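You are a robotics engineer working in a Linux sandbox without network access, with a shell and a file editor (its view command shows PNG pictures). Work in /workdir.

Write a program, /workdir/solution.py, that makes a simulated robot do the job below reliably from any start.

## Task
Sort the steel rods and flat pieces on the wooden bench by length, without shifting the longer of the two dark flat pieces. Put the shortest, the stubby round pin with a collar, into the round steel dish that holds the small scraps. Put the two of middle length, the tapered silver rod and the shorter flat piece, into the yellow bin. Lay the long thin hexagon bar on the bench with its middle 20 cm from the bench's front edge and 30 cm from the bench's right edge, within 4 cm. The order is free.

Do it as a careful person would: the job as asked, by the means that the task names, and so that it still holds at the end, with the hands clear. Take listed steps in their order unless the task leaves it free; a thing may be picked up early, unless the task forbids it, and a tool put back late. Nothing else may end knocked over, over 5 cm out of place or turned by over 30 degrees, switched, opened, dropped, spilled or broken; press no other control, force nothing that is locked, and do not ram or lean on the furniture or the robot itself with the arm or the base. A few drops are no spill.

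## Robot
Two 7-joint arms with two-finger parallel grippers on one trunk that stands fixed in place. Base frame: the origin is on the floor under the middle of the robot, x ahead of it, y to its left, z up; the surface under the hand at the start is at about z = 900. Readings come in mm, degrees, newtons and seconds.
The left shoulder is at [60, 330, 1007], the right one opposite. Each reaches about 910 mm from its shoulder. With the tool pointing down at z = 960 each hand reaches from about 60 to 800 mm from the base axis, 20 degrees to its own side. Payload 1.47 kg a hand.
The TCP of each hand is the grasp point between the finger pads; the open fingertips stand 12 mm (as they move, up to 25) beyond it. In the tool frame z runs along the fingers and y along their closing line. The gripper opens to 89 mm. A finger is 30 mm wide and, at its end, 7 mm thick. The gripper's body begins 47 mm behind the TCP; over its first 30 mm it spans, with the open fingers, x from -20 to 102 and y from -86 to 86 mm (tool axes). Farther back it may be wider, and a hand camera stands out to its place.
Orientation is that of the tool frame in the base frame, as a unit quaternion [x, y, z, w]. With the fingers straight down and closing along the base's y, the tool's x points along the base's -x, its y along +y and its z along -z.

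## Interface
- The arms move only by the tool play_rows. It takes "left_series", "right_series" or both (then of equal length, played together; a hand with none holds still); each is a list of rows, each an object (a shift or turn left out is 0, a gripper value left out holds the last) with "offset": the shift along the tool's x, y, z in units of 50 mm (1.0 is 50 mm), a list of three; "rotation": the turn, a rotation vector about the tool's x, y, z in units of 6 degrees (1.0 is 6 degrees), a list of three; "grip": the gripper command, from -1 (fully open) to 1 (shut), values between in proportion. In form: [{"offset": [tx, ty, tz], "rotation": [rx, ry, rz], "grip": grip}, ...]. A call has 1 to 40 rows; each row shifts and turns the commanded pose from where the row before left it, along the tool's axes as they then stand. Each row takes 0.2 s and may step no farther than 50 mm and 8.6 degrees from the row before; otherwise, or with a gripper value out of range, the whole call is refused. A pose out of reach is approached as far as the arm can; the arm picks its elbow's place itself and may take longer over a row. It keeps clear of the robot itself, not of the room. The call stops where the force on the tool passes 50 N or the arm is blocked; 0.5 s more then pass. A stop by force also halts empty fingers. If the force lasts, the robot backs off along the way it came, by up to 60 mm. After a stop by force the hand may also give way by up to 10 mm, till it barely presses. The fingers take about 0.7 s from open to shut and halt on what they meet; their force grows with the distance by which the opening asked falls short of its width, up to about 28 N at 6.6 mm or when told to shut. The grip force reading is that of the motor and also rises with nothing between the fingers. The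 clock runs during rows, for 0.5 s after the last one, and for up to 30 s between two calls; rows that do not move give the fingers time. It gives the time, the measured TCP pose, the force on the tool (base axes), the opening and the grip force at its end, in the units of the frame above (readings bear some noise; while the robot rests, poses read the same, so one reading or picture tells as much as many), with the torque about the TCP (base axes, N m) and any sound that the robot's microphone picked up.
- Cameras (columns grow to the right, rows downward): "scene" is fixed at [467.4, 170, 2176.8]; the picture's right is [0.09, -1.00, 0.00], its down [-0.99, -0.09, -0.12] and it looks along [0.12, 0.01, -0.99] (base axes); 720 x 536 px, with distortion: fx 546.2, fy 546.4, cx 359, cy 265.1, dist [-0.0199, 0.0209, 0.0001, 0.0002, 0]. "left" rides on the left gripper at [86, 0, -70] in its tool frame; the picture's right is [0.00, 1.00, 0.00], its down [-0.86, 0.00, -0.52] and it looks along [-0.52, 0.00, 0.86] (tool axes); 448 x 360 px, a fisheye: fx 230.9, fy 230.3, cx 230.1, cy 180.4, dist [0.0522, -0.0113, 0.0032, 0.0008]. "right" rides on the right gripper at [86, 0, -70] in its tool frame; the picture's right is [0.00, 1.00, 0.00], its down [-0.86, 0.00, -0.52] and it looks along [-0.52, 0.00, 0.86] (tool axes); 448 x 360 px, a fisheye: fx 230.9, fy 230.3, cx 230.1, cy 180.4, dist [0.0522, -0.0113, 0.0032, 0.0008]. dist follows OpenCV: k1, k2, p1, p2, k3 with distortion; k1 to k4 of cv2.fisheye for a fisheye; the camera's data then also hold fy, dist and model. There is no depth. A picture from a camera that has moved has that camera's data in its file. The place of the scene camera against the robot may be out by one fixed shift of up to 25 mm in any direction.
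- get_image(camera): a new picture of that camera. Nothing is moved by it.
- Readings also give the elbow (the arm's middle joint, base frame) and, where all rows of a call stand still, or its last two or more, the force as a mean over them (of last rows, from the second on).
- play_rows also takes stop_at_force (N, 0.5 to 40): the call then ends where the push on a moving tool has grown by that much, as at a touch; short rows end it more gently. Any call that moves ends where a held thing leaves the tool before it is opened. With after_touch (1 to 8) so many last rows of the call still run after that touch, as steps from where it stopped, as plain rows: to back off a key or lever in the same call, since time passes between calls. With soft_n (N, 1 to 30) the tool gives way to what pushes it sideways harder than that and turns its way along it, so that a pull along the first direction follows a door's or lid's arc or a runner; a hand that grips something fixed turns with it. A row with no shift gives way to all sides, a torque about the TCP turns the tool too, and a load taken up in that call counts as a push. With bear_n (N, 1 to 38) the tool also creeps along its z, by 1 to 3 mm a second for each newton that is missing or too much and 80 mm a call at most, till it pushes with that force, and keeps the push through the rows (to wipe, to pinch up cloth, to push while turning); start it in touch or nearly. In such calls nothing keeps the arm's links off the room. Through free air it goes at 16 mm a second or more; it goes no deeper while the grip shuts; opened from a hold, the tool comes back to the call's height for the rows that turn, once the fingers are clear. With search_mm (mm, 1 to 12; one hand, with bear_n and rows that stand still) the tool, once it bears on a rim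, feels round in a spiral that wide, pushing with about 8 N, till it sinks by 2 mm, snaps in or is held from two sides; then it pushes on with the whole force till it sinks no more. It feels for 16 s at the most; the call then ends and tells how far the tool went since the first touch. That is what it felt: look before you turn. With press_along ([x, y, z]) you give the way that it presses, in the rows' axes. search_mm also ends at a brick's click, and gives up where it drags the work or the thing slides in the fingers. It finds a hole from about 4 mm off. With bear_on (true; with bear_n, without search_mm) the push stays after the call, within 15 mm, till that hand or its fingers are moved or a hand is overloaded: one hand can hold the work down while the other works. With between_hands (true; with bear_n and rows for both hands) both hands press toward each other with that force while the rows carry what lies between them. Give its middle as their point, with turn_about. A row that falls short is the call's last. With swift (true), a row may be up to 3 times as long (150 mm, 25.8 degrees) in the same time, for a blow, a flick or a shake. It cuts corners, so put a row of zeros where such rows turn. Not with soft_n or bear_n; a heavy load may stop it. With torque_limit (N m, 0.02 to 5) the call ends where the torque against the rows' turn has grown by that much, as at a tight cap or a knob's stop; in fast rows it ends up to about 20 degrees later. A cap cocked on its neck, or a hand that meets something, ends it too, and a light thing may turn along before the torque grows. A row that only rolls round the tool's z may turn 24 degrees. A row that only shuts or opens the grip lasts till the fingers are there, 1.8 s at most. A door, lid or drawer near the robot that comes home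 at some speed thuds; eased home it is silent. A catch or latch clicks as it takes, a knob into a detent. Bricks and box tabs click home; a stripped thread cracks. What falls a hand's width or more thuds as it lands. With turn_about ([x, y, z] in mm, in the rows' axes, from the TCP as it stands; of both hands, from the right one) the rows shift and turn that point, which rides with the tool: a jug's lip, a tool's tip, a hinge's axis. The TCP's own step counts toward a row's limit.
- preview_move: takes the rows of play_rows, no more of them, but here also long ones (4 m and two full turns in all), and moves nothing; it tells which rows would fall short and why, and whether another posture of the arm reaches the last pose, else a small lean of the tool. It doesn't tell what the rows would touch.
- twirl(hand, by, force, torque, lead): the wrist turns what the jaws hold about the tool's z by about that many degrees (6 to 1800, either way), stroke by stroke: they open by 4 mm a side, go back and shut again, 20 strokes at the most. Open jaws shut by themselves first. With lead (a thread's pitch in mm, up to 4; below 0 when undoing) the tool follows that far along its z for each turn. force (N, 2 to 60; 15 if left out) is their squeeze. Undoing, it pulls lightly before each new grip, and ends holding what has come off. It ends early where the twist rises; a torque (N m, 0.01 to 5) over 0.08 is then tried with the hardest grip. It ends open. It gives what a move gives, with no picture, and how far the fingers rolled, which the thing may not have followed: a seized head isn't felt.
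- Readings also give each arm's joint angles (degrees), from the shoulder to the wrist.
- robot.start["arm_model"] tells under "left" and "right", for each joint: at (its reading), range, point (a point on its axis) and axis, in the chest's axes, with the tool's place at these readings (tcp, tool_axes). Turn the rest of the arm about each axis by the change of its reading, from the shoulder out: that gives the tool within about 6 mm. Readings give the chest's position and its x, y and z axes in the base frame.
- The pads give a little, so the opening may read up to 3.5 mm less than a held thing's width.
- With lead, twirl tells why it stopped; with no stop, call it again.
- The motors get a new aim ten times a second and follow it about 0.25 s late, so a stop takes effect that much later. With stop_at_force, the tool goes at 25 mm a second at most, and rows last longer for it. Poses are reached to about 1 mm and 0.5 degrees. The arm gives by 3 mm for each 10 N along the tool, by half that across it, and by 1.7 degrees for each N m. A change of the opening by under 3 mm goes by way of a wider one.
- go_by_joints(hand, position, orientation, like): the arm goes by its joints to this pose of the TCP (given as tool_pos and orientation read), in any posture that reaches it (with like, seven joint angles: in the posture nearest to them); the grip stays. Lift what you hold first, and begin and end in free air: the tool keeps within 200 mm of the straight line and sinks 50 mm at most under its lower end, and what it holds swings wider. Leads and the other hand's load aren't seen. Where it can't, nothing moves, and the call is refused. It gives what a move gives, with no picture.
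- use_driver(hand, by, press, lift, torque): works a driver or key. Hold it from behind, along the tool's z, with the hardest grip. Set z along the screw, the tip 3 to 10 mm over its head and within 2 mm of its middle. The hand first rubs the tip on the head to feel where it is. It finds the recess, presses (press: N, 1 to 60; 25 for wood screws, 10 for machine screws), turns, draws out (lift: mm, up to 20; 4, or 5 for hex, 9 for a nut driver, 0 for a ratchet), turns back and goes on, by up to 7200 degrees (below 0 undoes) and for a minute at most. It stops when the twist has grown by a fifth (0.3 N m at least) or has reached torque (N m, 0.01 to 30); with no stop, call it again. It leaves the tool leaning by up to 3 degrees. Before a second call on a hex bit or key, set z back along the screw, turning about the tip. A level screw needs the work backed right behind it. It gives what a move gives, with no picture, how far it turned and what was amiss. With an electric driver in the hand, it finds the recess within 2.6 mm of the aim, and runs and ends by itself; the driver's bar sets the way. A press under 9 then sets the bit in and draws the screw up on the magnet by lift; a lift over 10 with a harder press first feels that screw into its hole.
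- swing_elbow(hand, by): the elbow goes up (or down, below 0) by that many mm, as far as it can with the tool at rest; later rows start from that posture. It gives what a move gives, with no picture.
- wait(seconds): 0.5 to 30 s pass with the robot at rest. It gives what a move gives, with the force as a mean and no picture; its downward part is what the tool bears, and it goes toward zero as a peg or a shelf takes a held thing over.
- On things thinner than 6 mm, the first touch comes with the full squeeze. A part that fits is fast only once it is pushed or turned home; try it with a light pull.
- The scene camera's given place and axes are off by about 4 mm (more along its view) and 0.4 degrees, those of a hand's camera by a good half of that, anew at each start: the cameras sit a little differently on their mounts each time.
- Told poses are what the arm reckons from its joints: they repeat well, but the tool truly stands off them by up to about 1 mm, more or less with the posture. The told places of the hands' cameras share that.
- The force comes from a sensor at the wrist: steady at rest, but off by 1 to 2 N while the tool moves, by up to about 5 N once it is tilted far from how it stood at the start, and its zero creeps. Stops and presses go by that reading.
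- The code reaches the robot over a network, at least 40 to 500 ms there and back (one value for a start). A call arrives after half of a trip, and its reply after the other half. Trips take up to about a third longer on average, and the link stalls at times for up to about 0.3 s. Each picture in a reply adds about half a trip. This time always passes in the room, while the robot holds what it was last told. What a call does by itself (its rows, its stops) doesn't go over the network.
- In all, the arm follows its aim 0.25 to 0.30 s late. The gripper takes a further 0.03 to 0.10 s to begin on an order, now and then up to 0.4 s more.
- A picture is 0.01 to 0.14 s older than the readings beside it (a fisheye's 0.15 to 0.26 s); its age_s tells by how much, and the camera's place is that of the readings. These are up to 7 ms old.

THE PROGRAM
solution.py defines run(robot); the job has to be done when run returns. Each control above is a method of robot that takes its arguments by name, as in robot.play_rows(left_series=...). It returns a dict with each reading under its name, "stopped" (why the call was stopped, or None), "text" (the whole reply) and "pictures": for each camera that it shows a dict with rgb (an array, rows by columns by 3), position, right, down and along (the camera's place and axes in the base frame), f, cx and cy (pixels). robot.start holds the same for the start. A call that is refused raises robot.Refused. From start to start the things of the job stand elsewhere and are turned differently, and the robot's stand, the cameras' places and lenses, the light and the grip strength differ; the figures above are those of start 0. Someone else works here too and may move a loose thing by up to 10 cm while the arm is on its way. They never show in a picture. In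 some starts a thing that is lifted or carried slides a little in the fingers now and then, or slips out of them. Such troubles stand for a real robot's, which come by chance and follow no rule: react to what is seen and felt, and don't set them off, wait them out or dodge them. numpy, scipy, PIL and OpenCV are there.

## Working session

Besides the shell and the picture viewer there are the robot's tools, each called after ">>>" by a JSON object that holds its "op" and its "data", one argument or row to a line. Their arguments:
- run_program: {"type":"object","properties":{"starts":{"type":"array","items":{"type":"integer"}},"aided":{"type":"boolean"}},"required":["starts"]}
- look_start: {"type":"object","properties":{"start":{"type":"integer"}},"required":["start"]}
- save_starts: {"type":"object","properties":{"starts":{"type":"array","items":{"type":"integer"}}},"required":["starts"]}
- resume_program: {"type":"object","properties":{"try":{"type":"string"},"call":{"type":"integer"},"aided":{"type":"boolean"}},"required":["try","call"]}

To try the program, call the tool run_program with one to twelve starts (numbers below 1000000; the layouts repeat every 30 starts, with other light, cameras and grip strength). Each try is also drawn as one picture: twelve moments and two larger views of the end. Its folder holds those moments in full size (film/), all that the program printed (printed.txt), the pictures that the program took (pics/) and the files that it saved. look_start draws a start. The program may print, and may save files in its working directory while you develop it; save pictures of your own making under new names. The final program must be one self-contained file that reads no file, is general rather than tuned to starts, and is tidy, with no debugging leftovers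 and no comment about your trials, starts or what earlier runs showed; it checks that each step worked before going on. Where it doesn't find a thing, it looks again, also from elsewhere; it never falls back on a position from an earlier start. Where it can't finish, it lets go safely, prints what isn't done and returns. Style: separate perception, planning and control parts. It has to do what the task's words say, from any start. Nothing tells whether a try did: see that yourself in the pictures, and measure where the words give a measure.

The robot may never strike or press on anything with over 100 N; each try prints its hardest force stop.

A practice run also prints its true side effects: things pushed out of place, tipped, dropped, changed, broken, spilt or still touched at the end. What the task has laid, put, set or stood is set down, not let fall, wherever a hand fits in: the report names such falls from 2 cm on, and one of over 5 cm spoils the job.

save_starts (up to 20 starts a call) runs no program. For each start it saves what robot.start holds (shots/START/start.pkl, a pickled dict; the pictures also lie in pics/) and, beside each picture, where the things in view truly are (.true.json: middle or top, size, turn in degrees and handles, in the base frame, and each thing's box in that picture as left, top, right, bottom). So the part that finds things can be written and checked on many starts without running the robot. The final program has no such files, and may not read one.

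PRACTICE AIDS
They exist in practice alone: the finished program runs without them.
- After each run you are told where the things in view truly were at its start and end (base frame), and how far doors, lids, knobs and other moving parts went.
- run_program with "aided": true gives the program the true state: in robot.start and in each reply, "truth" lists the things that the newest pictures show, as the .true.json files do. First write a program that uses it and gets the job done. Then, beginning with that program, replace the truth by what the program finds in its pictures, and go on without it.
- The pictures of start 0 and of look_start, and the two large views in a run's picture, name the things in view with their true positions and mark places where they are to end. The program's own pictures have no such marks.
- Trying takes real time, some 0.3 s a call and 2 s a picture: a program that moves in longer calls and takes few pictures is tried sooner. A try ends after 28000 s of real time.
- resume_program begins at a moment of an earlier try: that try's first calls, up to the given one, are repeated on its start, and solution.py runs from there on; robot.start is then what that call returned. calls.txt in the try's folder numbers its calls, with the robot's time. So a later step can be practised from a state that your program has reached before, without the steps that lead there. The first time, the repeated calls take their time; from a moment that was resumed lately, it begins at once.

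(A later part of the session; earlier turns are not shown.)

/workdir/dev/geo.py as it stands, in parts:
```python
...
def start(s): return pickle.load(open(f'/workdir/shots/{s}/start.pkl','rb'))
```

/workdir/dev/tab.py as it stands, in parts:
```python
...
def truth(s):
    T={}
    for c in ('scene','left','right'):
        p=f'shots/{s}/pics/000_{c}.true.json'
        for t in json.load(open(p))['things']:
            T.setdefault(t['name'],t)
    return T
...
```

View /workdir/v/a.png

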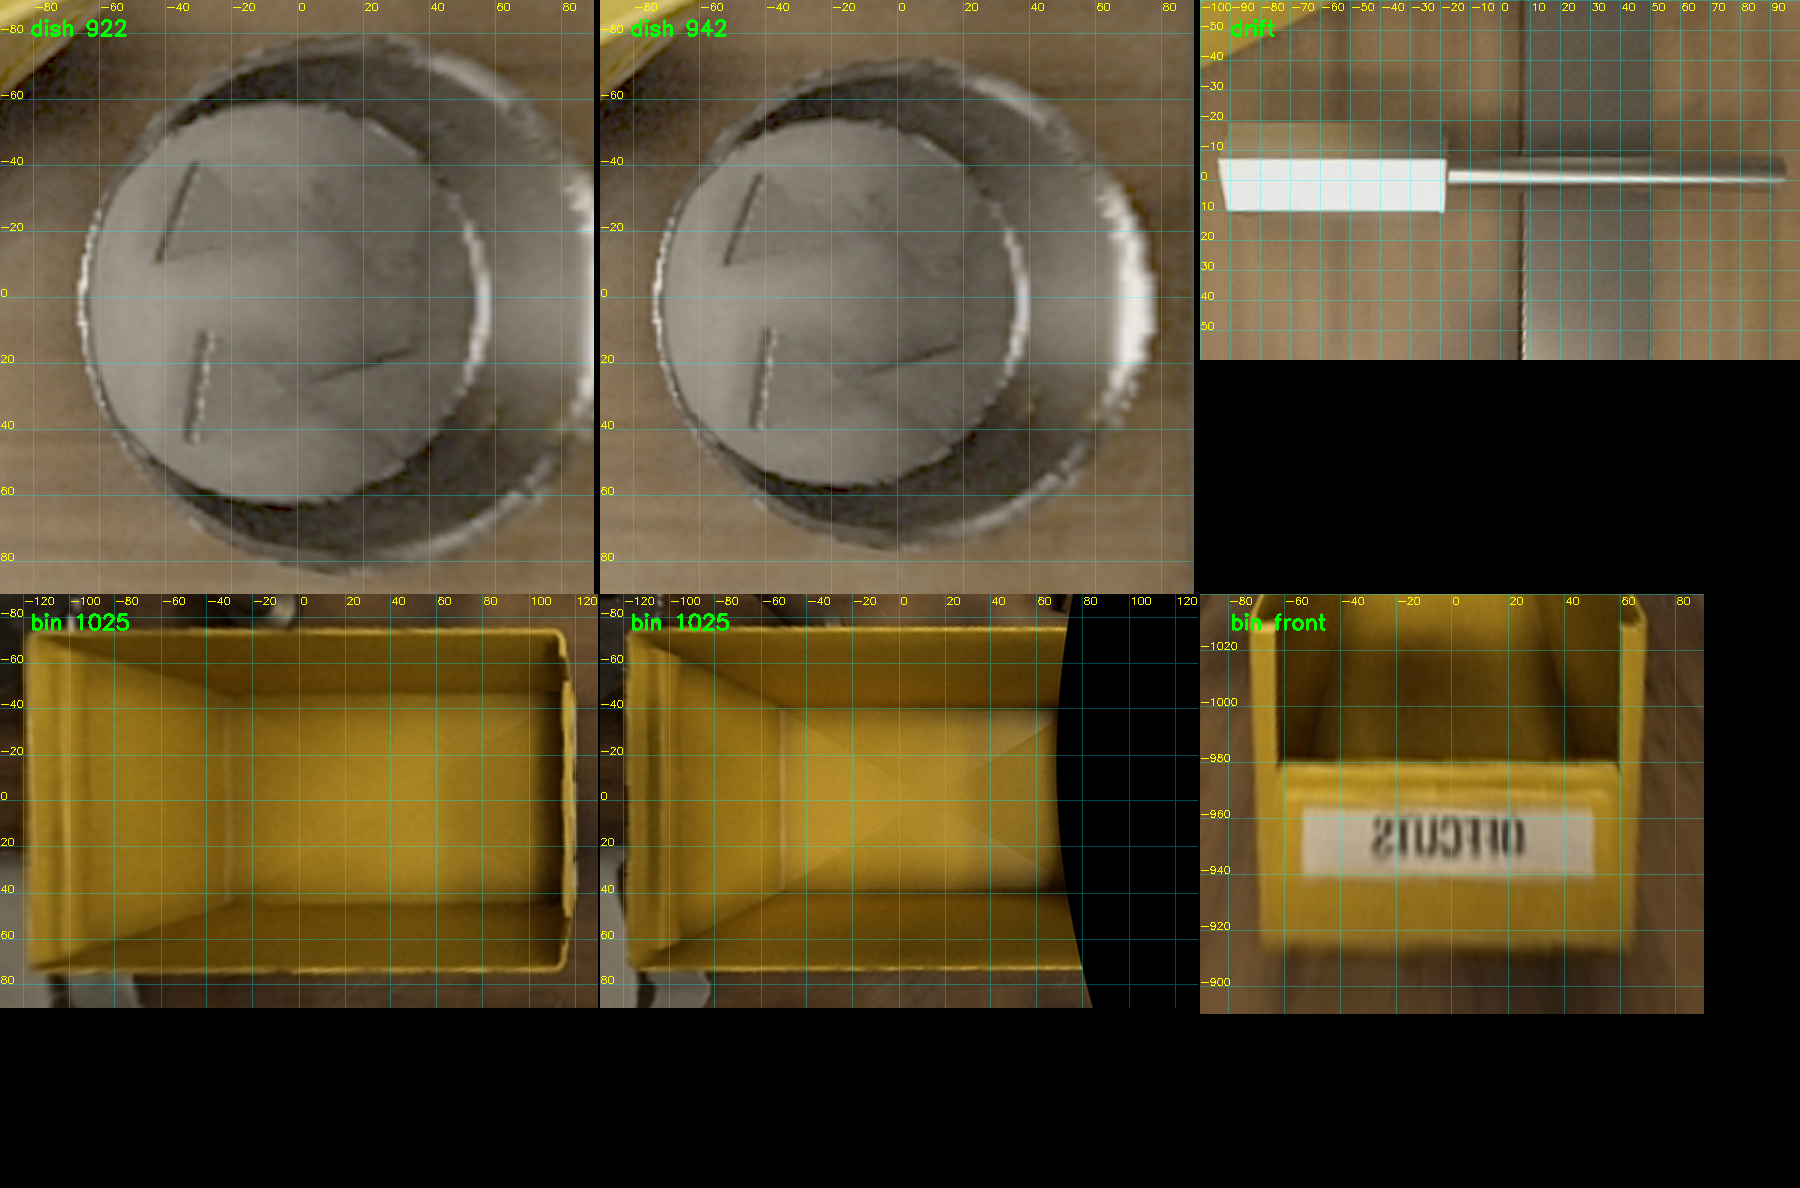

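```bash
cd /workdir; cat > /tmp/a.py <<'E'
import numpy as np, cv2
from scipy.spatial import ConvexHull
sc=[((-23,23),-110),((-25,-23),30),((24,23),180),((27,-24),-40)]
pts=[]
for c,y in sc:
    a=np.radians(y); R=np.array([[np.cos(a),-np.sin(a)],[np.sin(a),np.cos(a)]]); V=np.array([[-17,-14],[17,-14],[4,14]])@R.T+c
    for i in range(41):
        for j in range(41-i): pts.append((V[0]*i+V[1]*j+V[2]*(40-i-j))/40)
pts=np.array(pts)
def margin(c,r=21):
    p=pts[np.linalg.norm(pts-c,axis=1)<r]-c
    if len(p)==0: return 22
    if len(p)<4: return -21
    try: return -ConvexHull(p).equations[:,2].max()
    except: return -21
for r in (0,4,8,12,16,20,24,27,30,33,36):
    m=[margin(r*np.array([np.cos(a),np.sin(a)])) for a in np.radians(np.arange(0,360,10))]
    print(r,' '.join(f'{v:3.0f}' for v in m))
E
python3 /tmp/a.py
```

```text
0 -15 -15 -15 -15 -15 -15 -15 -15 -15 -15 -15 -15 -15 -15 -15 -15 -15 -15 -15 -15 -15 -15 -15 -15 -15 -15 -15 -15 -15 -15 -15 -15 -15 -15 -15 -15
4 -12 -11 -10  -9  -9  -8  -8  -8  -8  -7  -9 -11 -12 -12 -13 -13 -14 -14 -15  -9  -8  -7  -7  -7  -8  -8 -17 -17 -17 -21 -21 -21 -21 -20 -19 -19
8 -15 -14 -14  -7  -6  -5  -4  -4  -3  -3  -4  -8  -8  -9 -10 -11 -12  -5  -4  -3  -2  -2  -2 -12 -11 -10 -10 -10 -11 -12 -14 -17  -6  -4  -4 -15
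12 -11 -10 -10 -10 -10  -2  -1   0   1   1  -1  -4  -4  -6  -7  -8  -3  -1   1   2   2   3 -12  -7  -6  -6  -5  -6  -6  -8  -9 -12  -2  -1   0  -1
16  -0  -6  -6  -6  -6  -7   3   4   5   4   2  -1  -2  -2  -4  -6   1   3   4   6   6  -9  -8  -4  -2  -1  -1  -1  -2  -4  -6  -9   1   3   4   3
20   4  -3  -2  -2  -3  -4  -6   8   8   7   5   3  -3   1  -1  -4   4   6   8   9   7  -6  -4  -0   2   3   3   2   2  -0  -2  -6  -8   6   7   6
24   7  -6  -3   1   1  -0  -2  -5  10  10   8   6  -3   1   2  -2   8  10  11  10  -4  -2  -0   0   5   6   6   6   5   3   1  -3  -5  -8   9   9
27   7  -8  -4  -0   4   3   0  -3   7   8   9   9  -3   2   4   0  10  11  10   8  -2   1   2   3   8   9   9   8   8   6   3  -0  -3  -6   8   7
30   5 -10  -6  -1   4   5   3  -1  -5   5   7  10  -3   2   6   2  11   8   7   6   1   3   5   6   8   6   6   6   7   8   5   2  -0  -4   5   4
33   1 -12  -7  -2   3   8   5   1  -3   2   5   8  -3   2   8   4   9   6   4   4  -2   1   5   9   5   3   3   4   4   6   7   5   2  -2  -6   1
36  -2 -14  -9  -4   2   9   6   3  -1  -7   2   7  -3   3   9   5  -0   3   1   1  -5  -2   3   8   3   0   0   1   2   3   3   8   4   0  -5 -10
```

```bash
mkdir -p /workdir/src; cd /workdir/src; cat > p0_model.py <<'E'
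"""Sort the steel pieces on the bench by length.

The collared pin is stood in the scrap dish, the tapered rod and the shorter flat
piece are laid in the yellow bin, and the hexagon bar is laid at its measured place.

Parts: geometry and shapes, perception, planning, control, the job.
Units are millimetres, degrees and newtons; poses are 4 x 4 matrices in the base frame.
"""
from collections import namedtuple
from itertools import product

import cv2
import numpy as np
from scipy import ndimage
from scipy.spatial.transform import Rotation

# ======================================================================================
# Geometry and shapes
# ======================================================================================

X, Y, Z = np.eye(3)
BENCH_Z = 900.0
BENCH_DEPTH, BENCH_LENGTH = 650.0, 1500.0
BAR_FROM_FRONT, BAR_FROM_RIGHT, BAR_TOLERANCE = 200.0, 300.0, 40.0
BIN_FLOOR, BIN_RIM, BIN_INNER_END = 4.0, 125.0, 112.0
DISH_FLOOR, DISH_RIM = 14.0, 42.0

PIN, ROD, SHORT_FLAT, HEX_BAR = "collared pin", "tapered rod", "shorter flat piece", "hexagon bar"
LONG_FLAT, BIN, DISH = "longer flat piece", "yellow bin", "scrap dish"


def shift(vector):
    pose = np.eye(4)
    pose[:3, 3] = vector
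    return pose


def turn(axis, degrees):
    pose = np.eye(4)
    pose[:3, :3] = Rotation.from_rotvec(np.radians(degrees) * np.asarray(axis)).as_matrix()
    return pose


def inverse(pose):
    return np.linalg.inv(pose)


def carry(pose, points):
    """Points of a local frame, in the frame that the pose (or stack of poses) is given in."""
    return points @ np.swapaxes(pose[..., :3, :3], -1, -2) + pose[..., None, :3, 3]


def unit(vectors):
    return vectors / np.maximum(np.linalg.norm(vectors, axis=-1, keepdims=True), 1e-9)


def bearing(vector):
    return np.degrees(np.arctan2(vector[..., 1], vector[..., 0]))


def wrapped(degrees):
    return (degrees + 180.0) % 360.0 - 180.0


def apart(a, b):
    """Distance and angle between two poses."""
    angle = Rotation.from_matrix(a[:3, :3].T @ b[:3, :3]).magnitude()
    return np.linalg.norm(a[:3, 3] - b[:3, 3]), np.degrees(angle)


def between(a, b, share):
    pose = a.copy()
    step = Rotation.from_matrix(a[:3, :3].T @ b[:3, :3]).as_rotvec()
    pose[:3, :3] = a[:3, :3] @ Rotation.from_rotvec(share * step).as_matrix()
    pose[:3, 3] += share * (b[:3, 3] - a[:3, 3])
    return pose


def line(a, b, count):
    return np.array([between(a, b, share) for share in np.linspace(0, 1, count)])


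def tool_pose(position, heading, tilt=0.0):
    """Fingers down, camera toward the heading; a tilt swings the fingers toward it."""
    return shift(position) @ turn(Z, heading) @ turn(Y, -tilt) @ turn(X, 180)


class Shape:
    """A solid made of blocks (x0, x1, y0, y1, z0, z1) and rings round z (r0, r1, z0, z1)."""

    def __init__(self, blocks=(), rings=()):
        self.blocks = np.array(blocks, float).reshape(-1, 3, 2)
        self.rings = np.array(rings, float).reshape(-1, 2, 2)
        hulls = list(self.blocks) + [[(-r, r), (-r, r), z] for (_, r), z in self.rings]
        self.low, self.high = np.min(hulls, axis=(0, 2)), np.max(hulls, axis=(0, 2))

    def distance(self, points):
        """Signed distance of points given in the shape's own frame."""
        polar = np.stack([np.hypot(points[:, 0], points[:, 1]), points[:, 2]], axis=1)
        nearest = np.full(len(points), np.inf)
        for parts, where in ((self.blocks, points), (self.rings, polar)):
            for part in parts:
                gap = np.maximum(part[:, 0] - where, where - part[:, 1])
                outside = np.linalg.norm(np.maximum(gap, 0), axis=1)
                nearest = np.minimum(nearest, outside + np.minimum(gap.max(axis=1), 0))
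        return nearest

    def skin(self, spacing=16.0):
        """Points along the edges of all parts."""
        points = []
        for (x0, x1), ys, zs in self.blocks:
            points += product(np.linspace(x0, x1, int((x1 - x0) / spacing) + 2), ys, zs)
        for (_, r), (z0, z1) in self.rings:
            heights = np.linspace(z0, z1, int((z1 - z0) / spacing) + 2)
            for z, angle in product(heights, np.radians(np.arange(0, 360, 45))):
                points.append((r * np.cos(angle), r * np.sin(angle), z))
        return np.array(points)


# Bars have their origin in the middle and x along them, the rod's x points to its tip.
# Pin, dish and bin have their origin under the middle, the bin's x points to its open front.
SHAPES = {
    PIN: Shape(rings=[(0, 22, 0, 8), (0, 12.5, 8, 88), (0, 18, 88, 108)]),
    ROD: Shape([(-90, -20, -16, 16, -14, 14), (-20, 90, -6, 6, -6, 6)]),
    SHORT_FLAT: Shape([(-110, 110, -15, 15, -5, 5)]),
    LONG_FLAT: Shape([(-150, 150, -22.5, 22.5, -4, 4)]),
    HEX_BAR: Shape([(-180, 180, -11, 11, -9.5, 9.5)]),
    DISH: Shape(rings=[(62, 75, 0, DISH_RIM)]),
    BIN: Shape([(-117, 115, 71, 75, 0, BIN_RIM), (-117, 115, -75, -71, 0, BIN_RIM),
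                (-117, -BIN_INNER_END, -75, 75, 0, BIN_RIM), (BIN_INNER_END, 117, -75, 75, 0, 72),
                (BIN_INNER_END, 115, 60, 75, 0, BIN_RIM), (BIN_INNER_END, 115, -75, -60, 0, BIN_RIM)]),
}
# Wall, shelf and peg hooks, from the front right corner of the bench top.
FIXTURES = Shape([(BENCH_DEPTH, 800, -500, 2000, -100, 1200), (515, 700, 420, 970, 262, 295),
                  (515, 700, -100, 1600, 370, 1200)])

Piece = namedtuple("Piece", "width weight centre")    # grip width, weight, centre of mass
PIECES = {
    PIN: Piece(25.0, 5.2, 55.0 * Z),
    SHORT_FLAT: Piece(30.0, 5.1, 0.0 * X),
    ROD: Piece(32.0, 4.4, -42.0 * X),
    HEX_BAR: Piece(22.0, 8.7, 0.0 * X),
}

FULL_OPENING = 88.8
FINGER_HALF_WIDTH = 15.0
FINGERS, LINKAGE, BODY, LINKS, LOAD = range(5)


def fingertip(opening):
    """How far the fingertips stand beyond the TCP; they ride on 55 mm links."""
    return np.sqrt(55.0 ** 2 - (opening / 2 - 8.9) ** 2) - 30.0


def hand_spheres(opening):
    """The gripper as rows of x, y, z, radius and group, in the tool frame."""
    tip, pad = fingertip(opening), opening / 2
    root = np.array([pad + 8, tip - 46])
    knuckle = np.array([46.5 + 0.41 * opening, -38 - 0.2 * opening - 0.0018 * opening ** 2])
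    half = [(x, pad + 3.5, tip - z, 3.5, FINGERS) for x, z in product((-11.5, -4, 4, 11.5), (3.5, 9))]
    half += [(x, pad + 6, tip - z, 6, FINGERS) for x, z in product((-10, 0, 10), (17, 26, 35))]
    half += [(x, *(root + share * (knuckle - root)), 8 - 2 * share, LINKAGE)
             for x, share in product((-5, 5), (0, 0.33, 0.67, 1))]
    half += [(0, knuckle[0] - 10, knuckle[1] - 13, 8, LINKAGE)]
    half += [(x, y, -57, 10, LINKAGE) for x, y in product((-17, 17), (8, 25, 42))]
    half += [(0, 26, -75, 27, LINKAGE), (0, 18, -105, 34, LINKAGE), (0, 16, -135, 38, BODY)]
    middle = [(-44, 0, -98, 21, BODY), (-44, 0, -112, 21, BODY), (94, 0, -84, 20, BODY),
              (70, 0, -102, 8, BODY), (52, 0, -115, 8, BODY),
              (0, 0, -175, 50, BODY), (0, 0, -215, 45, BODY), (0, 0, -255, 48, BODY)]
    return np.array(half + [(x, -y, *rest) for x, y, *rest in half] + middle, float)


class Layout:
    """What is known of the bench: its corner, the things on it and any other clutter."""

    def __init__(self):
        self.corner = None      # front right corner of the bench top
        self.poses = {}
        self.clutter = None     # (origin, cell size, grid of distances)

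    def distance(self, points, without=(), horizon=70.0):
        """Distance of points from everything but the bench top, up to the horizon."""
        flat = points.reshape(-1, 3)
        nearest = np.full(len(flat), horizon)
        solids = [(SHAPES[name], pose) for name, pose in self.poses.items() if name not in without]
        if self.corner is not None:
            solids.append((FIXTURES, shift(self.corner)))
        for shape, pose in solids:
            local = (flat - pose[:3, 3]) @ pose[:3, :3]
            near = np.all((local > shape.low - horizon) & (local < shape.high + horizon), axis=1)
            nearest[near] = np.minimum(nearest[near], shape.distance(local[near]))
        if self.clutter is not None:
            origin, cell, grid = self.clutter
            where = ((flat - origin) / cell).T
            nearest = np.minimum(nearest, ndimage.map_coordinates(grid, where, order=1, cval=horizon))
        return nearest.reshape(points.shape[:-1])

    def bar_place(self):
        return self.corner + (BAR_FROM_FRONT, BAR_FROM_RIGHT, 0.0)

    def inside(self, name, container):
        """Whether a piece is known to lie within the walls of the bin or the dish."""
        if name not in self.poses or container not in self.poses:
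            return False
        x, y, z = (inverse(self.poses[container]) @ self.poses[name])[:3, 3]
        if container == DISH:
            return np.hypot(x, y) < 62 and z < DISH_RIM
        return abs(x) < BIN_INNER_END and abs(y) < 71 and z < BIN_RIM

    def sorted(self, name):
        if name == HEX_BAR:
            return name in self.poses and np.linalg.norm(
                self.poses[name][:2, 3] - self.bar_place()[:2]) < BAR_TOLERANCE / 2
        return self.inside(name, DISH if name == PIN else BIN)


E
cat > p2_plan.py <<'E'
# ======================================================================================
# Planning
# ======================================================================================

WANTED_ROOM = np.array([8.0, 15.0, 20.0, 35.0, 8.0])    # by group of spheres
TRAVEL_ROOM = 30.0
NUDGE_LEAN, NUDGE_BACK, NUDGE_OUT = 8.0, 7.0, 4.0

Load = namedtuple("Load", "name hold width")            # hold: the piece's pose in the tool frame
Grasp = namedtuple("Grasp", "hover tool opening load cost")
Placing = namedtuple("Placing", "path cost")            # tool poses from hovering to resting
Plan = namedtuple("Plan", "side grasp final cost")      # final: goal, not a stop on the way


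class Arm:
    """Joint model of one arm. It works with the elbow up, the third joint at zero."""

    LINK_RADII = np.array([60, 60, 60, 62, 60, 52, 46, 44, 48, 48], float)

    def __init__(self, start, side):
        model = start["arm_model"][side]
        chest = shift(start["chest position"])
        chest[:3, :3] = np.array(start["chest axes"]).T
        self.reference = np.array(model["at"])
        self.points = carry(chest, np.array(model["point"]))
        self.axes = unit(np.array(model["axis"]) @ chest[:3, :3].T)
        tool = shift(model["tcp"])
        tool[:3, :3] = Rotation.from_matrix(np.array(model["tool_axes"]).T).as_matrix()
        self.tool = chest @ tool
        self.shoulder = self.points[0]
        self.sense = np.sign(self.axes[0, 2])

    def chain(self, joints):
        """Tool poses, joint points and joint axes for rows of joint angles."""
        moved = np.tile(np.eye(4), (len(joints), 1, 1))
        points, axes = [], []
        for point, axis, angle in zip(self.points, self.axes, np.radians(joints - self.reference).T):
            points.append(moved[:, :3, :3] @ point + moved[:, :3, 3])
            axes.append(moved[:, :3, :3] @ axis)
            cross = np.cross(np.eye(3), axis)
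            step = np.tile(np.eye(4), (len(joints), 1, 1))
            step[:, :3, :3] += (np.sin(angle)[:, None, None] * cross
                                + (1 - np.cos(angle))[:, None, None] * (cross @ cross))
            step[:, :3, 3] = point - step[:, :3, :3] @ point
            moved = moved @ step
        return moved @ self.tool, np.stack(points, axis=1), np.stack(axes, axis=1)

    def solve(self, tools):
        """Joint angles for tool poses, and whether each is reached well within the limits."""
        azimuth = bearing(tools[:, :3, 3] - 245 * tools[:, :3, 2] - self.shoulder)
        joints = np.tile([0.0, 10, 0, 85, 0, 60, 0], (len(tools), 1))
        joints[:, 0] = self.sense * azimuth
        joints[:, 6] = -self.sense * wrapped(bearing(tools[:, :3, 1]) + 90 - azimuth)
        free, busy = [0, 1, 3, 4, 5, 6], np.arange(len(tools))
        for _ in range(25):
            reached, points, axes = self.chain(joints[busy])
            twist = Rotation.from_matrix(tools[busy, :3, :3] @ reached[:, :3, :3].transpose(0, 2, 1))
            error = np.hstack([tools[busy, :3, 3] - reached[:, :3, 3], 200 * twist.as_rotvec()])
            columns = np.dstack([np.cross(axes, reached[:, None, :3, 3] - points), 200 * axes])[:, free]
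            step = np.linalg.solve(columns @ columns.transpose(0, 2, 1) + 9 * np.eye(6),
                                   columns @ error[..., None])[..., 0]
            step = np.degrees(step) / np.maximum(1, np.abs(step).max(axis=1, keepdims=True) / 0.4)
            joints[np.ix_(busy, free)] += step
            busy = busy[np.linalg.norm(error, axis=1) > 0.1]
            if not len(busy):
                break
        joints[:, 6] = wrapped(joints[:, 6])
        good = np.all((joints > [-130, -100, -1, 36, -85, -15, -160])
                      & (joints < [130, 95, 1, 165, 85, 165, 160]), axis=1)
        good[busy] = False
        return joints, good

    def links(self, joints):
        """Centres of the spheres that cover the arm from the shoulder to the wrist."""
        tools, points, _ = self.chain(joints)
        shoulder, upper, elbow, wrist = (points[:, i] for i in (1, 2, 3, 4))
        behind = tools[:, :3, 3] - 235 * tools[:, :3, 2]
        centres = [shoulder + share * (upper - shoulder) for share in (0.3, 0.6, 0.9)]
        centres += [elbow + share * (wrist - elbow) for share in (0, 0.2, 0.4, 0.6, 0.8, 1)]
        return np.stack(centres + [(wrist + behind) / 2], axis=1)


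class Planner:
    """Chooses grasps, placings and routes that keep the arms clear of the layout."""

    def __init__(self, arms, layout):
        self.arms, self.layout = arms, layout

    # ---- clearance -------------------------------------------------------------------

    def room(self, side, tools, joints, opening, load=None, without=(), touching=False):
        """Clearance of each group of spheres at each pose; touching frees fingers and load
        from the bench top."""
        spheres = hand_spheres(opening)
        if load is not None:
            skin = carry(load.hold, SHAPES[load.name].skin())
            spheres = np.vstack([spheres, np.c_[skin, np.zeros(len(skin)), np.full(len(skin), LOAD)]])
            without = (load.name, *without)
        arm = self.arms[side]
        centres = np.hstack([carry(tools, spheres[:, :3]), arm.links(joints)])
        radii = np.r_[spheres[:, 3], arm.LINK_RADII]
        groups = np.r_[spheres[:, 4], np.full(len(arm.LINK_RADII), LINKS)]
        height = centres[..., 2] - BENCH_Z
        if touching:
            height[:, (groups == FINGERS) | (groups == LOAD)] = np.inf
        gaps = np.minimum(self.layout.distance(centres, without, horizon=100.0), height) - radii
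        return np.stack([gaps[:, groups == group].min(axis=1, initial=99.0) for group in range(5)], axis=1)

    def rate(self, side, paths, opening, load=None, without=()):
        """Cost of each of several equally long tool paths; infinite if it cannot be done."""
        paths = np.asarray(paths)
        count, length = paths.shape[:2]
        joints, good = self.arms[side].solve(paths.reshape(-1, 4, 4))
        joints = joints.reshape(count, length, 7)
        good = good.reshape(count, length).all(axis=1) & (np.ptp(joints[..., 6], axis=1) < 90)
        costs = np.full(count, np.inf)
        if good.any():
            joints = joints[good]
            room = self.room(side, paths[good].reshape(-1, 4, 4), joints.reshape(-1, 7),
                             opening, load, without, touching=True)
            room = room.reshape(-1, length, 5).min(axis=1)
            strain = np.stack([(np.abs(joints[..., 6]) - 135) / 25, (55 - joints[..., 3]) / 19,
                               (np.abs(joints[..., 4]) - 25) / 40], axis=-1).max(axis=1)
            cost = 4 * (np.clip(1 - room / WANTED_ROOM, 0, None) ** 2).sum(axis=1)
            cost += (np.clip(strain, 0, None) ** 2).sum(axis=1)
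            costs[good] = np.where(room.min(axis=1) > 0, cost, np.inf)
        return costs

    # ---- grasps ----------------------------------------------------------------------

    def standing_pin_grasps(self, side):
        """Round the shaft, under the head, or by the head itself, from any side."""
        foot = self.layout.poses[PIN][:3, 3]
        outward = bearing(foot - self.arms[side].shoulder)
        styles = [(tilt, 0, 58, 25.0, 0.0) for tilt in (55, 60, 65)]
        styles += [(50, -3, 57, 25.0, 0.0), (45, -7, 58, 25.0, 0.1), (40, -10, 58, 25.0, 0.3)]
        styles += [(tilt, -5 * np.sin(np.radians(tilt)), 95 + 5 * np.cos(np.radians(tilt)), 36.0, 1.0)
                   for tilt in (0, 20, 35, 45, 55, 62)]
        for tilt, ahead, height, width, cost in styles:
            relative = tool_pose((ahead, 0, height), 0, tilt)
            for swing in (0, -12, 12, -25, 25, -40, 40, -55, 55) + (-90, 90) * (tilt == 0):
                tool = shift(foot) @ turn(Z, outward + swing) @ relative
                for hover in (tool @ shift(-80 * Z), shift(75 * Z) @ tool @ shift(-25 * Z)):
                    yield Grasp(hover, tool, 58.0, Load(PIN, inverse(relative), width),
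                                cost + (swing / 60) ** 2)

    def lying_grasps(self, name):
        """From above, across the piece, near its centre of mass; the tool may lean along it."""
        pose, piece = self.layout.poses[name], PIECES[name]
        axis = pose[:3, 2] if name == PIN else pose[:3, 0]
        centre = carry(pose, piece.centre[None])[0]
        if name == PIN:
            styles = [(1, tilt, offset, 0.0) for tilt, offset in ((-30, -3), (-38, -6), (-45, -8))]
            styles += [(flip, 0, -5, 0.5) for flip in (1, -1)]
        else:
            offsets = {SHORT_FLAT: (13, -13), ROD: (0, -8), HEX_BAR: (0,)}[name]
            styles = [(flip, tilt, offset, (tilt / 22) ** 2)
                      for flip, tilt, offset in product((1, -1), (0, 7, -7, 14, -14, 22, -22), offsets)]
        under = {PIN: 16.0, SHORT_FLAT: 6.0, ROD: 9.0, HEX_BAR: 8.0}[name]
        for (flip, tilt, offset, cost), gap in product(styles, (13.0, 7.0)):
            point = centre + offset * axis
            lean = np.radians(abs(tilt))
            lowest = max(point[2] - under, BENCH_Z + 2.0)
            height = lowest + fingertip(piece.width) * np.cos(lean) + FINGER_HALF_WIDTH * np.sin(lean)
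            tool = tool_pose(point, bearing(flip * axis), tilt)
            tool = tool @ shift(-Z * (height - point[2]) / np.cos(lean))
            if name == SHORT_FLAT and flip * offset < 0:
                cost += 1.5     # the end under the camera would be out of its view
            if name == ROD:
                cost += 0.3 * (flip < 0) + 0.2 * (offset != 0)
            hover = shift(65 * Z) @ tool
            yield Grasp(hover, tool, piece.width + 2 * gap,
                        Load(name, inverse(tool) @ pose, piece.width), cost)

    def grasps(self, side, name):
        """The possible grasps of a piece where it lies, the best first."""
        standing = name == PIN and self.layout.poses[PIN][2, 2] > 0.7
        options = list(self.standing_pin_grasps(side) if standing else self.lying_grasps(name))
        rated = []
        for opening in {grasp.opening for grasp in options}:
            batch = [grasp for grasp in options if grasp.opening == opening]
            paths = [[*line(grasp.hover, grasp.tool, 4), shift(40 * Z) @ grasp.tool] for grasp in batch]
            rated += [grasp._replace(cost=grasp.cost + cost)
                      for grasp, cost in zip(batch, self.rate(side, paths, opening)) if np.isfinite(cost)]
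        return sorted(rated, key=lambda grasp: grasp.cost)

    # ---- placings --------------------------------------------------------------------

    def bin_paths(self, load):
        """Poses of a piece on its way into the bin. The flat piece is nearly as long as the
        bin, so it goes in one end first and is levelled inside."""
        frame = self.layout.poses[BIN]
        other = ROD if load.name == SHORT_FLAT else SHORT_FLAT
        floor = BIN_FLOOR + self.layout.inside(other, BIN) * 2 * SHAPES[other].high[2]
        end, half = SHAPES[load.name].high[[0, 2]]
        for facing in (0, 180):
            if load.name == ROD:
                for along in (0, -8, 8):
                    heights = np.linspace(BIN_RIM + 22, floor, 5) + half
                    yield [frame @ shift((along, 0, z)) @ turn(Z, facing) for z in heights], abs(along) / 40
                continue
            for sense, slope in product((-1, 1), (20, 14)):
                foot = shift((-sense * end, 0, half)) @ turn(Z, facing)
                stages = [(BIN_RIM + 20, 7, slope), (floor + 60, 7, slope), (floor + 14, 1.5, slope),
                          (floor + 8, 1.5, slope / 2), (floor + 8, 2, 0), (floor, 2, 0)]
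                path = []
                for z, gap, angle in stages:
                    gap += 2 * half * np.sin(np.radians(angle))
                    corner = shift((sense * (BIN_INNER_END - gap), 0, z)) @ turn(Y, sense * angle)
                    path.append(frame @ corner @ foot)
                yield path, 0.4 * (sense > 0) + 0.5 * (slope < 20)

    def upright_pin(self, side, load, foot, swing):
        """Pose of the held pin standing at a place, with the tool pointing outward."""
        fingers = load.hold[2, :3] + 0.01 * load.hold[0, :3]
        return shift(foot) @ turn(Z, bearing(foot - self.arms[side].shoulder) + swing - bearing(fingers))

    def dish_paths(self, side, load):
        foot = self.layout.poses[DISH][:3, 3] + DISH_FLOOR * Z
        for swing in (0, -8, 8, -16, 16, -25, 25):
            rest = self.upright_pin(side, load, foot, swing)
            yield [shift(z * Z) @ rest for z in (DISH_RIM - DISH_FLOOR + 16, 20, 0)], (swing / 25) ** 2

    def nudges(self, load, resting):
        """Pairs of tool poses: the pin, leaning a little, goes out from the middle of the dish
        and pushes scraps aside with the low edge of its collar."""
        foot = (resting @ load.hold)[:3, 3]
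        lean_of_tool = np.sqrt(1 - resting[2, 2] ** 2)
        pairs = []
        for ahead, aside in np.array([(1, 1), (-1, -1), (1, -1), (-1, 1)]) * NUDGE_LEAN / np.sqrt(2):
            tool = resting @ turn(Y, -ahead) @ turn(Z, aside / max(lean_of_tool, 0.4))
            pin = tool @ load.hold
            tool = shift(foot - pin[:3, 3]) @ tool
            way = unit(pin[:3, 2] * (1, 1, 0))
            pairs.append((shift(-NUDGE_BACK * way) @ tool, shift(NUDGE_OUT * way) @ tool))
        return pairs

    def bench_paths(self, side, load, spots):
        """Poses of a piece that is set down on the bench top at one of the spots."""
        for spot, cost in spots:
            if load.name == PIN and abs(load.hold[2, 2]) > 0.2:
                rests = [self.upright_pin(side, load, spot, 0)]
            elif load.name == PIN:
                rests = [shift(spot + 21 * Z) @ turn(Z, yaw) @ turn(Y, 90) @ shift(-55 * Z)
                         @ turn(Z, 180 - bearing(-load.hold[2, :3])) for yaw in range(0, 360, 45)]
            else:
                middle = shift(spot + SHAPES[load.name].high[2] * Z)
                rests = [middle @ turn(Z, yaw) for yaw in range(0, 360, 15 if len(spots) == 1 else 90)]
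            for rest in rests:
                x, y, _ = (carry(rest, SHAPES[load.name].skin()) - self.layout.corner).T
                if x.min() > 10 and y.min() > 10:
                    yield [shift(z * Z) @ rest for z in (45, 20, 0)], cost + 0.3 * (x.min() < 40)

    def free_spots(self, load):
        """Open places of the bench top that both arms reach, the roomiest first."""
        grid = np.array([(x, y, BENCH_Z) for x in np.arange(self.layout.corner[0] + 70, 620, 35)
                         for y in np.arange(-280, 300, 35)])
        room = self.layout.distance(grid + 10 * Z, without=(load.name,), horizon=150.0)
        reach = np.max([np.linalg.norm((grid - arm.shoulder)[:, :2], axis=1) for arm in self.arms.values()], axis=0)
        costs = (1 - room / 150) * 3 + np.clip(reach - 560, 0, None) / 40
        return [(grid[i], costs[i]) for i in np.argsort(costs)[:24]]

    def placing(self, side, load, final=True):
        """The best way to put a held piece at its goal, or else down at a free spot."""
        without = ()
        if not final:
            options = self.bench_paths(side, load, self.free_spots(load))
        elif load.name == HEX_BAR:
            options = self.bench_paths(side, load, [(self.layout.bar_place(), 0.0)])
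        elif load.name == PIN:
            options = self.dish_paths(side, load)
        else:
            options = self.bin_paths(load)
            without = [name for name in PIECES if self.layout.inside(name, BIN)]
        options = [(np.array(path) @ inverse(load.hold), cost) for path, cost in options]
        if not options:
            return None
        paths = [list(path) for path, _ in options]
        if final and load.name == PIN:
            paths = [path + [shift(8 * Z) @ out for _, out in self.nudges(load, path[-1])] for path in paths]
        costs = self.rate(side, paths, load.width, load, without) + [cost for _, cost in options]
        best = int(np.argmin(costs))
        return Placing(options[best][0], costs[best]) if np.isfinite(costs[best]) else None

    def plan(self, name, sides=("left", "right")):
        """The best hand and grasp to take a piece to its goal, or else to a free spot."""
        grasps = {side: self.grasps(side, name) for side in sides}
        for final in (True, False):
            best = None
            for side in sides:
                placings = {}
                for grasp in grasps[side]:
                    if best is not None and (grasp.cost >= best.cost or not final):
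                        break
                    key = grasp.load.hold.round(2).tobytes()
                    if key not in placings:
                        placings[key] = self.placing(side, grasp.load, final)
                    if placings[key] and (best is None or grasp.cost + placings[key].cost < best.cost):
                        best = Plan(side, grasp, final, grasp.cost + placings[key].cost)
            if best is not None:
                return best
        return None

    # ---- routes ----------------------------------------------------------------------

    def exits(self, side, tool, opening, load):
        """Short straight ways up and inward from a pose: (length, room, poses, last joints)."""
        arm = self.arms[side]
        inward = unit((arm.shoulder - tool[:3, 3]) * (1, 1, 0))
        found = []
        for up, back in product((0, 35, 70, 120, 180), (0, 50, 130)):
            poses = line(tool, shift(up * Z + back * inward) @ tool, 6)
            joints, good = arm.solve(poses)
            if good[1:].all() or up + back == 0:
                room = self.room(side, poses, joints, opening, load).min(axis=1)
                found.append((np.hypot(up, back), room, poses, joints[-1]))
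        return found

    def route(self, side, start, wrist, goal, opening, load=None):
        """Tool poses from start to goal: out, across by the joints, and in. The wrist angle
        tells which way round the hand may turn."""
        arm = self.arms[side]
        if not arm.solve(goal[None])[1][0]:
            return None
        outs, ins = (self.exits(side, end, opening, load) for end in (start, goal))
        wanted = min(TRAVEL_ROOM, outs[0][1][0] - 2, ins[0][1][0] - 2)
        best, best_room = None, min(wanted, 4.0)
        for out, into in sorted(product(outs, ins), key=lambda pair: pair[0][0] + pair[1][0]):
            room = min(out[1].min(), into[1].min())
            if room <= best_room and room < wanted:
                continue
            first = out[3].copy()
            first[6] = wrist + wrapped(first[6] - wrist)
            count = int(np.abs(into[3] - first).max() / 3) + 4
            joints = np.linspace(first, into[3], count)
            poses = arm.chain(joints)[0]
            poses[0], poses[-1] = out[2][-1], into[2][-1]
            across = self.room(side, poses, joints, opening, load).min(axis=1)
            away = np.minimum(*(np.linalg.norm(poses[:, :3, 3] - end[:3, 3], axis=1) for end in (start, goal)))
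            shortfall = np.minimum(wanted + away / 5, TRAVEL_ROOM) - across
            room = min(room, wanted - shortfall.max())
            if room >= wanted:
                return [out[2], poses, into[2][::-1]]
            if room > best_room:
                best, best_room = [out[2], poses, into[2][::-1]], room
        return best


E
cd /workdir; cat > dev/offline.py <<'E'
import sys,time; sys.path.insert(0,'/workdir/dev')
from geo import start; from tab import truth
def load_src(*parts):
    g={}
    for p in parts: exec(compile(open(f'/workdir/src/{p}.py').read(),p+'.py','exec'),g)
    return g
NAMES={'locating pin':'collared pin','drift pin':'tapered rod','sawn flat bar':'shorter flat piece','hexagon bar':'hexagon bar','flat bar':'longer flat piece','offcut bin':'yellow bin','scrap dish':'scrap dish'}
def true_pose(g,t):
    import numpy as np
    sh,tu,Z,Y=g['shift'],g['turn'],g['Z'],g['Y']; c=np.array(t['centre'],float); n=t['name']
    if n=='locating pin':
        if t['tilt']<30: return sh(c-55*Z)
        return sh(c)@tu(Z,t['yaw'])@tu(Y,90)@sh(-55*Z)
    if n=='scrap dish': return sh([c[0],c[1],900])
    if n=='offcut bin': return sh([c[0],c[1],900])@tu(Z,t['yaw']-90)
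    return sh(c)@tu(Z,t['yaw'])@tu(Y,t['tilt'] if n=='sawn flat bar' else 0)
def true_clutter(g,corner):
    import numpy as np
    o=corner+(-100,-50,0); X,Y,Zz=np.meshgrid(*[np.arange(n)*10. for n in (80,165,26)],indexing='ij'); X=X-100; Y=Y-50
    D=np.full(X.shape,100.)
    for x,y,r,h in ((500,590,53,121),(510,1050,82,76),(500,390,65,145),(40,1370,110,130)):
        D=np.minimum(D,np.hypot(np.maximum(np.hypot(X-x,Y-y)-r,0),np.maximum(Zz-h,0)))
    return o,10.,D
def true_layout(g,T):
    import numpy as np
    L=g['Layout'](); t=T['fitting bench top']['top']; L.corner=np.array([t[0]-325,t[1]-630,900.])
    for n,m in NAMES.items():
        if n in T: L.poses[m]=true_pose(g,T[n])
    L.clutter=true_clutter(g,L.corner); return L
E
cat > /tmp/a.py <<'E'
import sys; sys.path.insert(0,'/workdir/dev')
from offline import *; import numpy as np
np.set_printoptions(suppress=True,precision=0,linewidth=170)
g=load_src('p0_model','p2_plan'); globals().update(g)
for s in map(int,sys.argv[1:]) if len(sys.argv)>1 else range(30):
    d=start(s); arms={h:Arm(d,h) for h in ('left','right')}; L=true_layout(g,truth(s)); P=Planner(arms,L); out=[]; t=time.time()
    for n in (PIN,SHORT_FLAT,ROD,HEX_BAR):
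        p=P.plan(n)
        if p is None: out.append(f'{n[:3]} NONE'); continue
        pl=P.placing(p.side,p.grasp.load,p.final); T=p.grasp.tool
        out.append(f"{n[:3]} {p.side[0]}{'' if p.final else ' RELAY'} g{p.grasp.cost:.1f} p{pl.cost:.1f} t{np.degrees(np.arccos(-T[2,2])):.0f} w{p.grasp.load.width:.0f}/{p.grasp.opening:.0f}")
        L.poses[n]=pl.path[-1]@p.grasp.load.hold
    print(s,' | '.join(out),f'{time.time()-t:.1f}s',flush=True)
E
python3 /tmp/a.py
```

```text
p2_plan.py:228: RuntimeWarning: invalid value encountered in sqrt
numpy/linalg/_linalg.py:2431: RuntimeWarning: invalid value encountered in det
  r = _umath_linalg.det(a, signature=signature)
Traceback (most recent call last):
  File "/tmp/a.py", line 8, in <module>
    p=P.plan(n)
  File "p2_plan.py", line 297, in plan
  File "p2_plan.py", line 281, in placing
  File "p2_plan.py", line 113, in rate
  File "p2_plan.py", line 57, in solve
  File "scipy/spatial/transform/_rotation.pyx", line 1159, in scipy.spatial.transform._rotation.Rotation.from_matrix
numpy.linalg.LinAlgError: SVD did not converge
```

```bash
cd /workdir; sed -i 's/lean_of_tool = np.sqrt(1 - resting\[2, 2\] \*\* 2)/lean_of_tool = np.hypot(resting[0, 2], resting[1, 2])/' src/p2_plan.py; cp /tmp/a.py dev/plantest.py; python3 dev/plantest.py
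```

```text
0 col l g0.9 p3.9 t45 w25/58 | sho l g0.0 p4.0 t0 w30/56 | tap l g0.1 p1.6 t7 w32/58 | hex r g0.0 p0.0 t0 w22/48 3.7s
1 col l g2.5 p0.4 t40 w25/58 | sho l g0.0 p4.0 t0 w30/56 | tap l g0.1 p1.6 t0 w32/46 | hex r g0.0 p0.0 t0 w22/48 3.4s
2 col l g2.3 p4.4 t60 w25/58 | sho l g0.3 p4.4 t7 w30/56 | tap l g0.0 p1.6 t0 w32/58 | hex r g0.0 p0.0 t0 w22/48 3.7s
3 col r g0.7 p3.6 t50 w25/58 | sho l g0.0 p4.0 t0 w30/56 | tap l g0.4 p1.6 t14 w32/58 | hex r g0.0 p0.0 t0 w22/48 3.0s
4 col l g1.7 p0.3 t40 w25/58 | sho l g0.0 p4.0 t0 w30/56 | tap l g0.1 p1.6 t7 w32/58 | hex r g0.0 p0.0 t0 w22/48 3.3s
5 col r g2.4 p2.4 t65 w25/58 | sho l g0.5 p4.4 t14 w30/56 | tap l g0.0 p1.6 t0 w32/58 | hex r g0.0 p0.0 t0 w22/48 4.1s
6 col l g1.9 p3.5 t40 w25/58 | sho l g0.0 p4.0 t0 w30/56 | tap l g0.1 p1.6 t7 w32/58 | hex r g0.0 p0.0 t0 w22/48 3.6s
7 col l RELAY g1.0 p1.6 t20 w36/58 | sho l g0.0 p4.0 t0 w30/56 | tap l g0.0 p1.6 t0 w32/58 | hex r g0.0 p0.0 t0 w22/48 4.1s
8 col r g0.5 p3.7 t55 w25/58 | sho l g0.0 p4.0 t0 w30/56 | tap l g0.0 p1.6 t0 w32/58 | hex r g0.0 p0.0 t0 w22/48 3.9s
9 col l g2.4 p4.3 t55 w25/58 | sho l g0.0 p4.0 t0 w30/56 | tap l g0.0 p1.7 t0 w32/58 | hex r g0.0 p0.0 t0 w22/48 3.9s
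10 col l g1.5 p3.6 t40 w25/58 | sho l g0.1 p4.0 t0 w30/56 | tap l g0.4 p1.6 t7 w32/46 | hex r g0.0 p0.0 t0 w22/48 3.8s
11 col l g0.7 p3.6 t50 w25/58 | sho l g0.0 p4.0 t0 w30/56 | tap l g0.0 p1.6 t0 w32/58 | hex r g0.0 p0.0 t0 w22/48 4.0s
12 col r g0.5 p1.7 t55 w25/58 | sho l g0.5 p4.4 t14 w30/56 | tap l g0.0 p1.6 t0 w32/58 | hex r g0.0 p0.0 t0 w22/48 3.6s
13 col l g0.7 p3.6 t50 w25/58 | sho l g0.0 p4.0 t0 w30/56 | tap l g0.0 p1.6 tnan w32/58 | hex r g0.0 p0.0 t0 w22/48 4.0s
14 col l g0.9 p3.9 t45 w25/58 | sho l g0.0 p4.0 t0 w30/56 | tap l g0.1 p1.6 t0 w32/58 | hex r g0.0 p0.0 t0 w22/48 3.9s
15 col r g0.5 p3.7 t55 w25/58 | sho l g0.0 p4.0 t0 w30/56 | tap l g0.0 p1.6 t0 w32/58 | hex r g0.0 p0.0 t0 w22/48 5.0s
16 col l g0.5 p3.7 t55 w25/58 | sho l g0.0 p4.4 t0 w30/56 | tap l g0.0 p1.6 t0 w32/58 | hex r g0.0 p0.0 t0 w22/48 3.7s
17 col l g2.3 p2.2 t45 w25/58 | sho l g0.0 p4.0 t0 w30/56 | tap l g0.0 p1.6 t0 w32/58 | hex r g0.0 p0.0 t0 w22/48 3.7s
18 col l g1.0 p0.0 t45 w36/58 | sho l g0.0 p4.0 t0 w30/56 | tap l g0.0 p1.6 t0 w32/58 | hex r g0.0 p0.0 t0 w22/48 2.8s
19 col r g0.7 p4.2 t50 w25/58 | sho l g0.0 p4.0 t0 w30/56 | tap l g0.0 p1.7 t0 w32/58 | hex r g0.0 p0.0 t0 w22/48 3.6s
20 col l g0.9 p3.9 t45 w25/58 | sho l g0.0 p4.0 t0 w30/56 | tap l g0.3 p1.6 t0 w32/58 | hex r g0.0 p0.0 t0 w22/48 2.8s
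21 col r g2.6 p2.2 t65 w25/58 | sho l g0.0 p4.0 t0 w30/56 | tap l g0.0 p1.7 t0 w32/58 | hex r g0.0 p0.0 t0 w22/48 4.4s
22 col l g1.5 p3.5 t40 w25/58 | sho l g0.0 p4.0 t0 w30/56 | tap l g0.0 p1.6 t0 w32/58 | hex r g0.0 p0.0 t0 w22/48 4.2s
23 col l RELAY g0.7 p3.3 t50 w25/58 | sho l g0.3 p4.5 t7 w30/56 | tap r RELAY g5.1 p3.3 t22 w32/46 | hex r g0.0 p0.0 t0 w22/48 3.1s
24 col l g0.9 p3.9 t45 w25/58 | sho l g0.0 p4.4 t0 w30/56 | tap l g0.0 p1.6 t0 w32/58 | hex r g0.0 p0.0 t0 w22/48 3.6s
25 col l g0.5 p3.7 t55 w25/58 | sho l g0.0 p4.0 t0 w30/56 | tap l g0.5 p1.6 t7 w32/46 | hex r g0.0 p0.0 t0 w22/48 3.2s
26 col l g2.0 p0.0 t40 w25/58 | sho l g0.0 p4.0 t0 w30/56 | tap l g0.0 p1.6 t0 w32/58 | hex r g0.0 p0.0 t0 w22/48 3.3s
27 col l RELAY g1.0 p1.0 t20 w36/58 | sho l g0.5 p4.4 t14 w30/56 | tap l g1.8 p1.6 t7 w32/46 | hex r g0.0 p0.0 t0 w22/48 4.6s
28 col l g1.6 p3.6 t40 w25/58 | sho l g0.0 p4.0 t0 w30/56 | tap l g0.0 p1.6 t0 w32/58 | hex r g0.0 p0.0 t0 w22/48 4.1s
29 col l g1.1 p3.6 t50 w25/58 | sho l g0.0 p4.0 t0 w30/56 | tap l g0.0 p1.6 t0 w32/58 | hex r g0.0 p0.0 t0 w22/48 3.6s/workdir/dev/plantest.py:11: RuntimeWarning: invalid value encountered in arccos
  out.append(f"{n[:3]} {p.side[0]}{'' if p.final else ' RELAY'} g{p.grasp.cost:.1f} p{pl.cost:.1f} t{np.degrees(np.arccos(-T[2,2])):.0f} w{p.grasp.load.width:.0f}/{p.grasp.opening:.0f}")
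```

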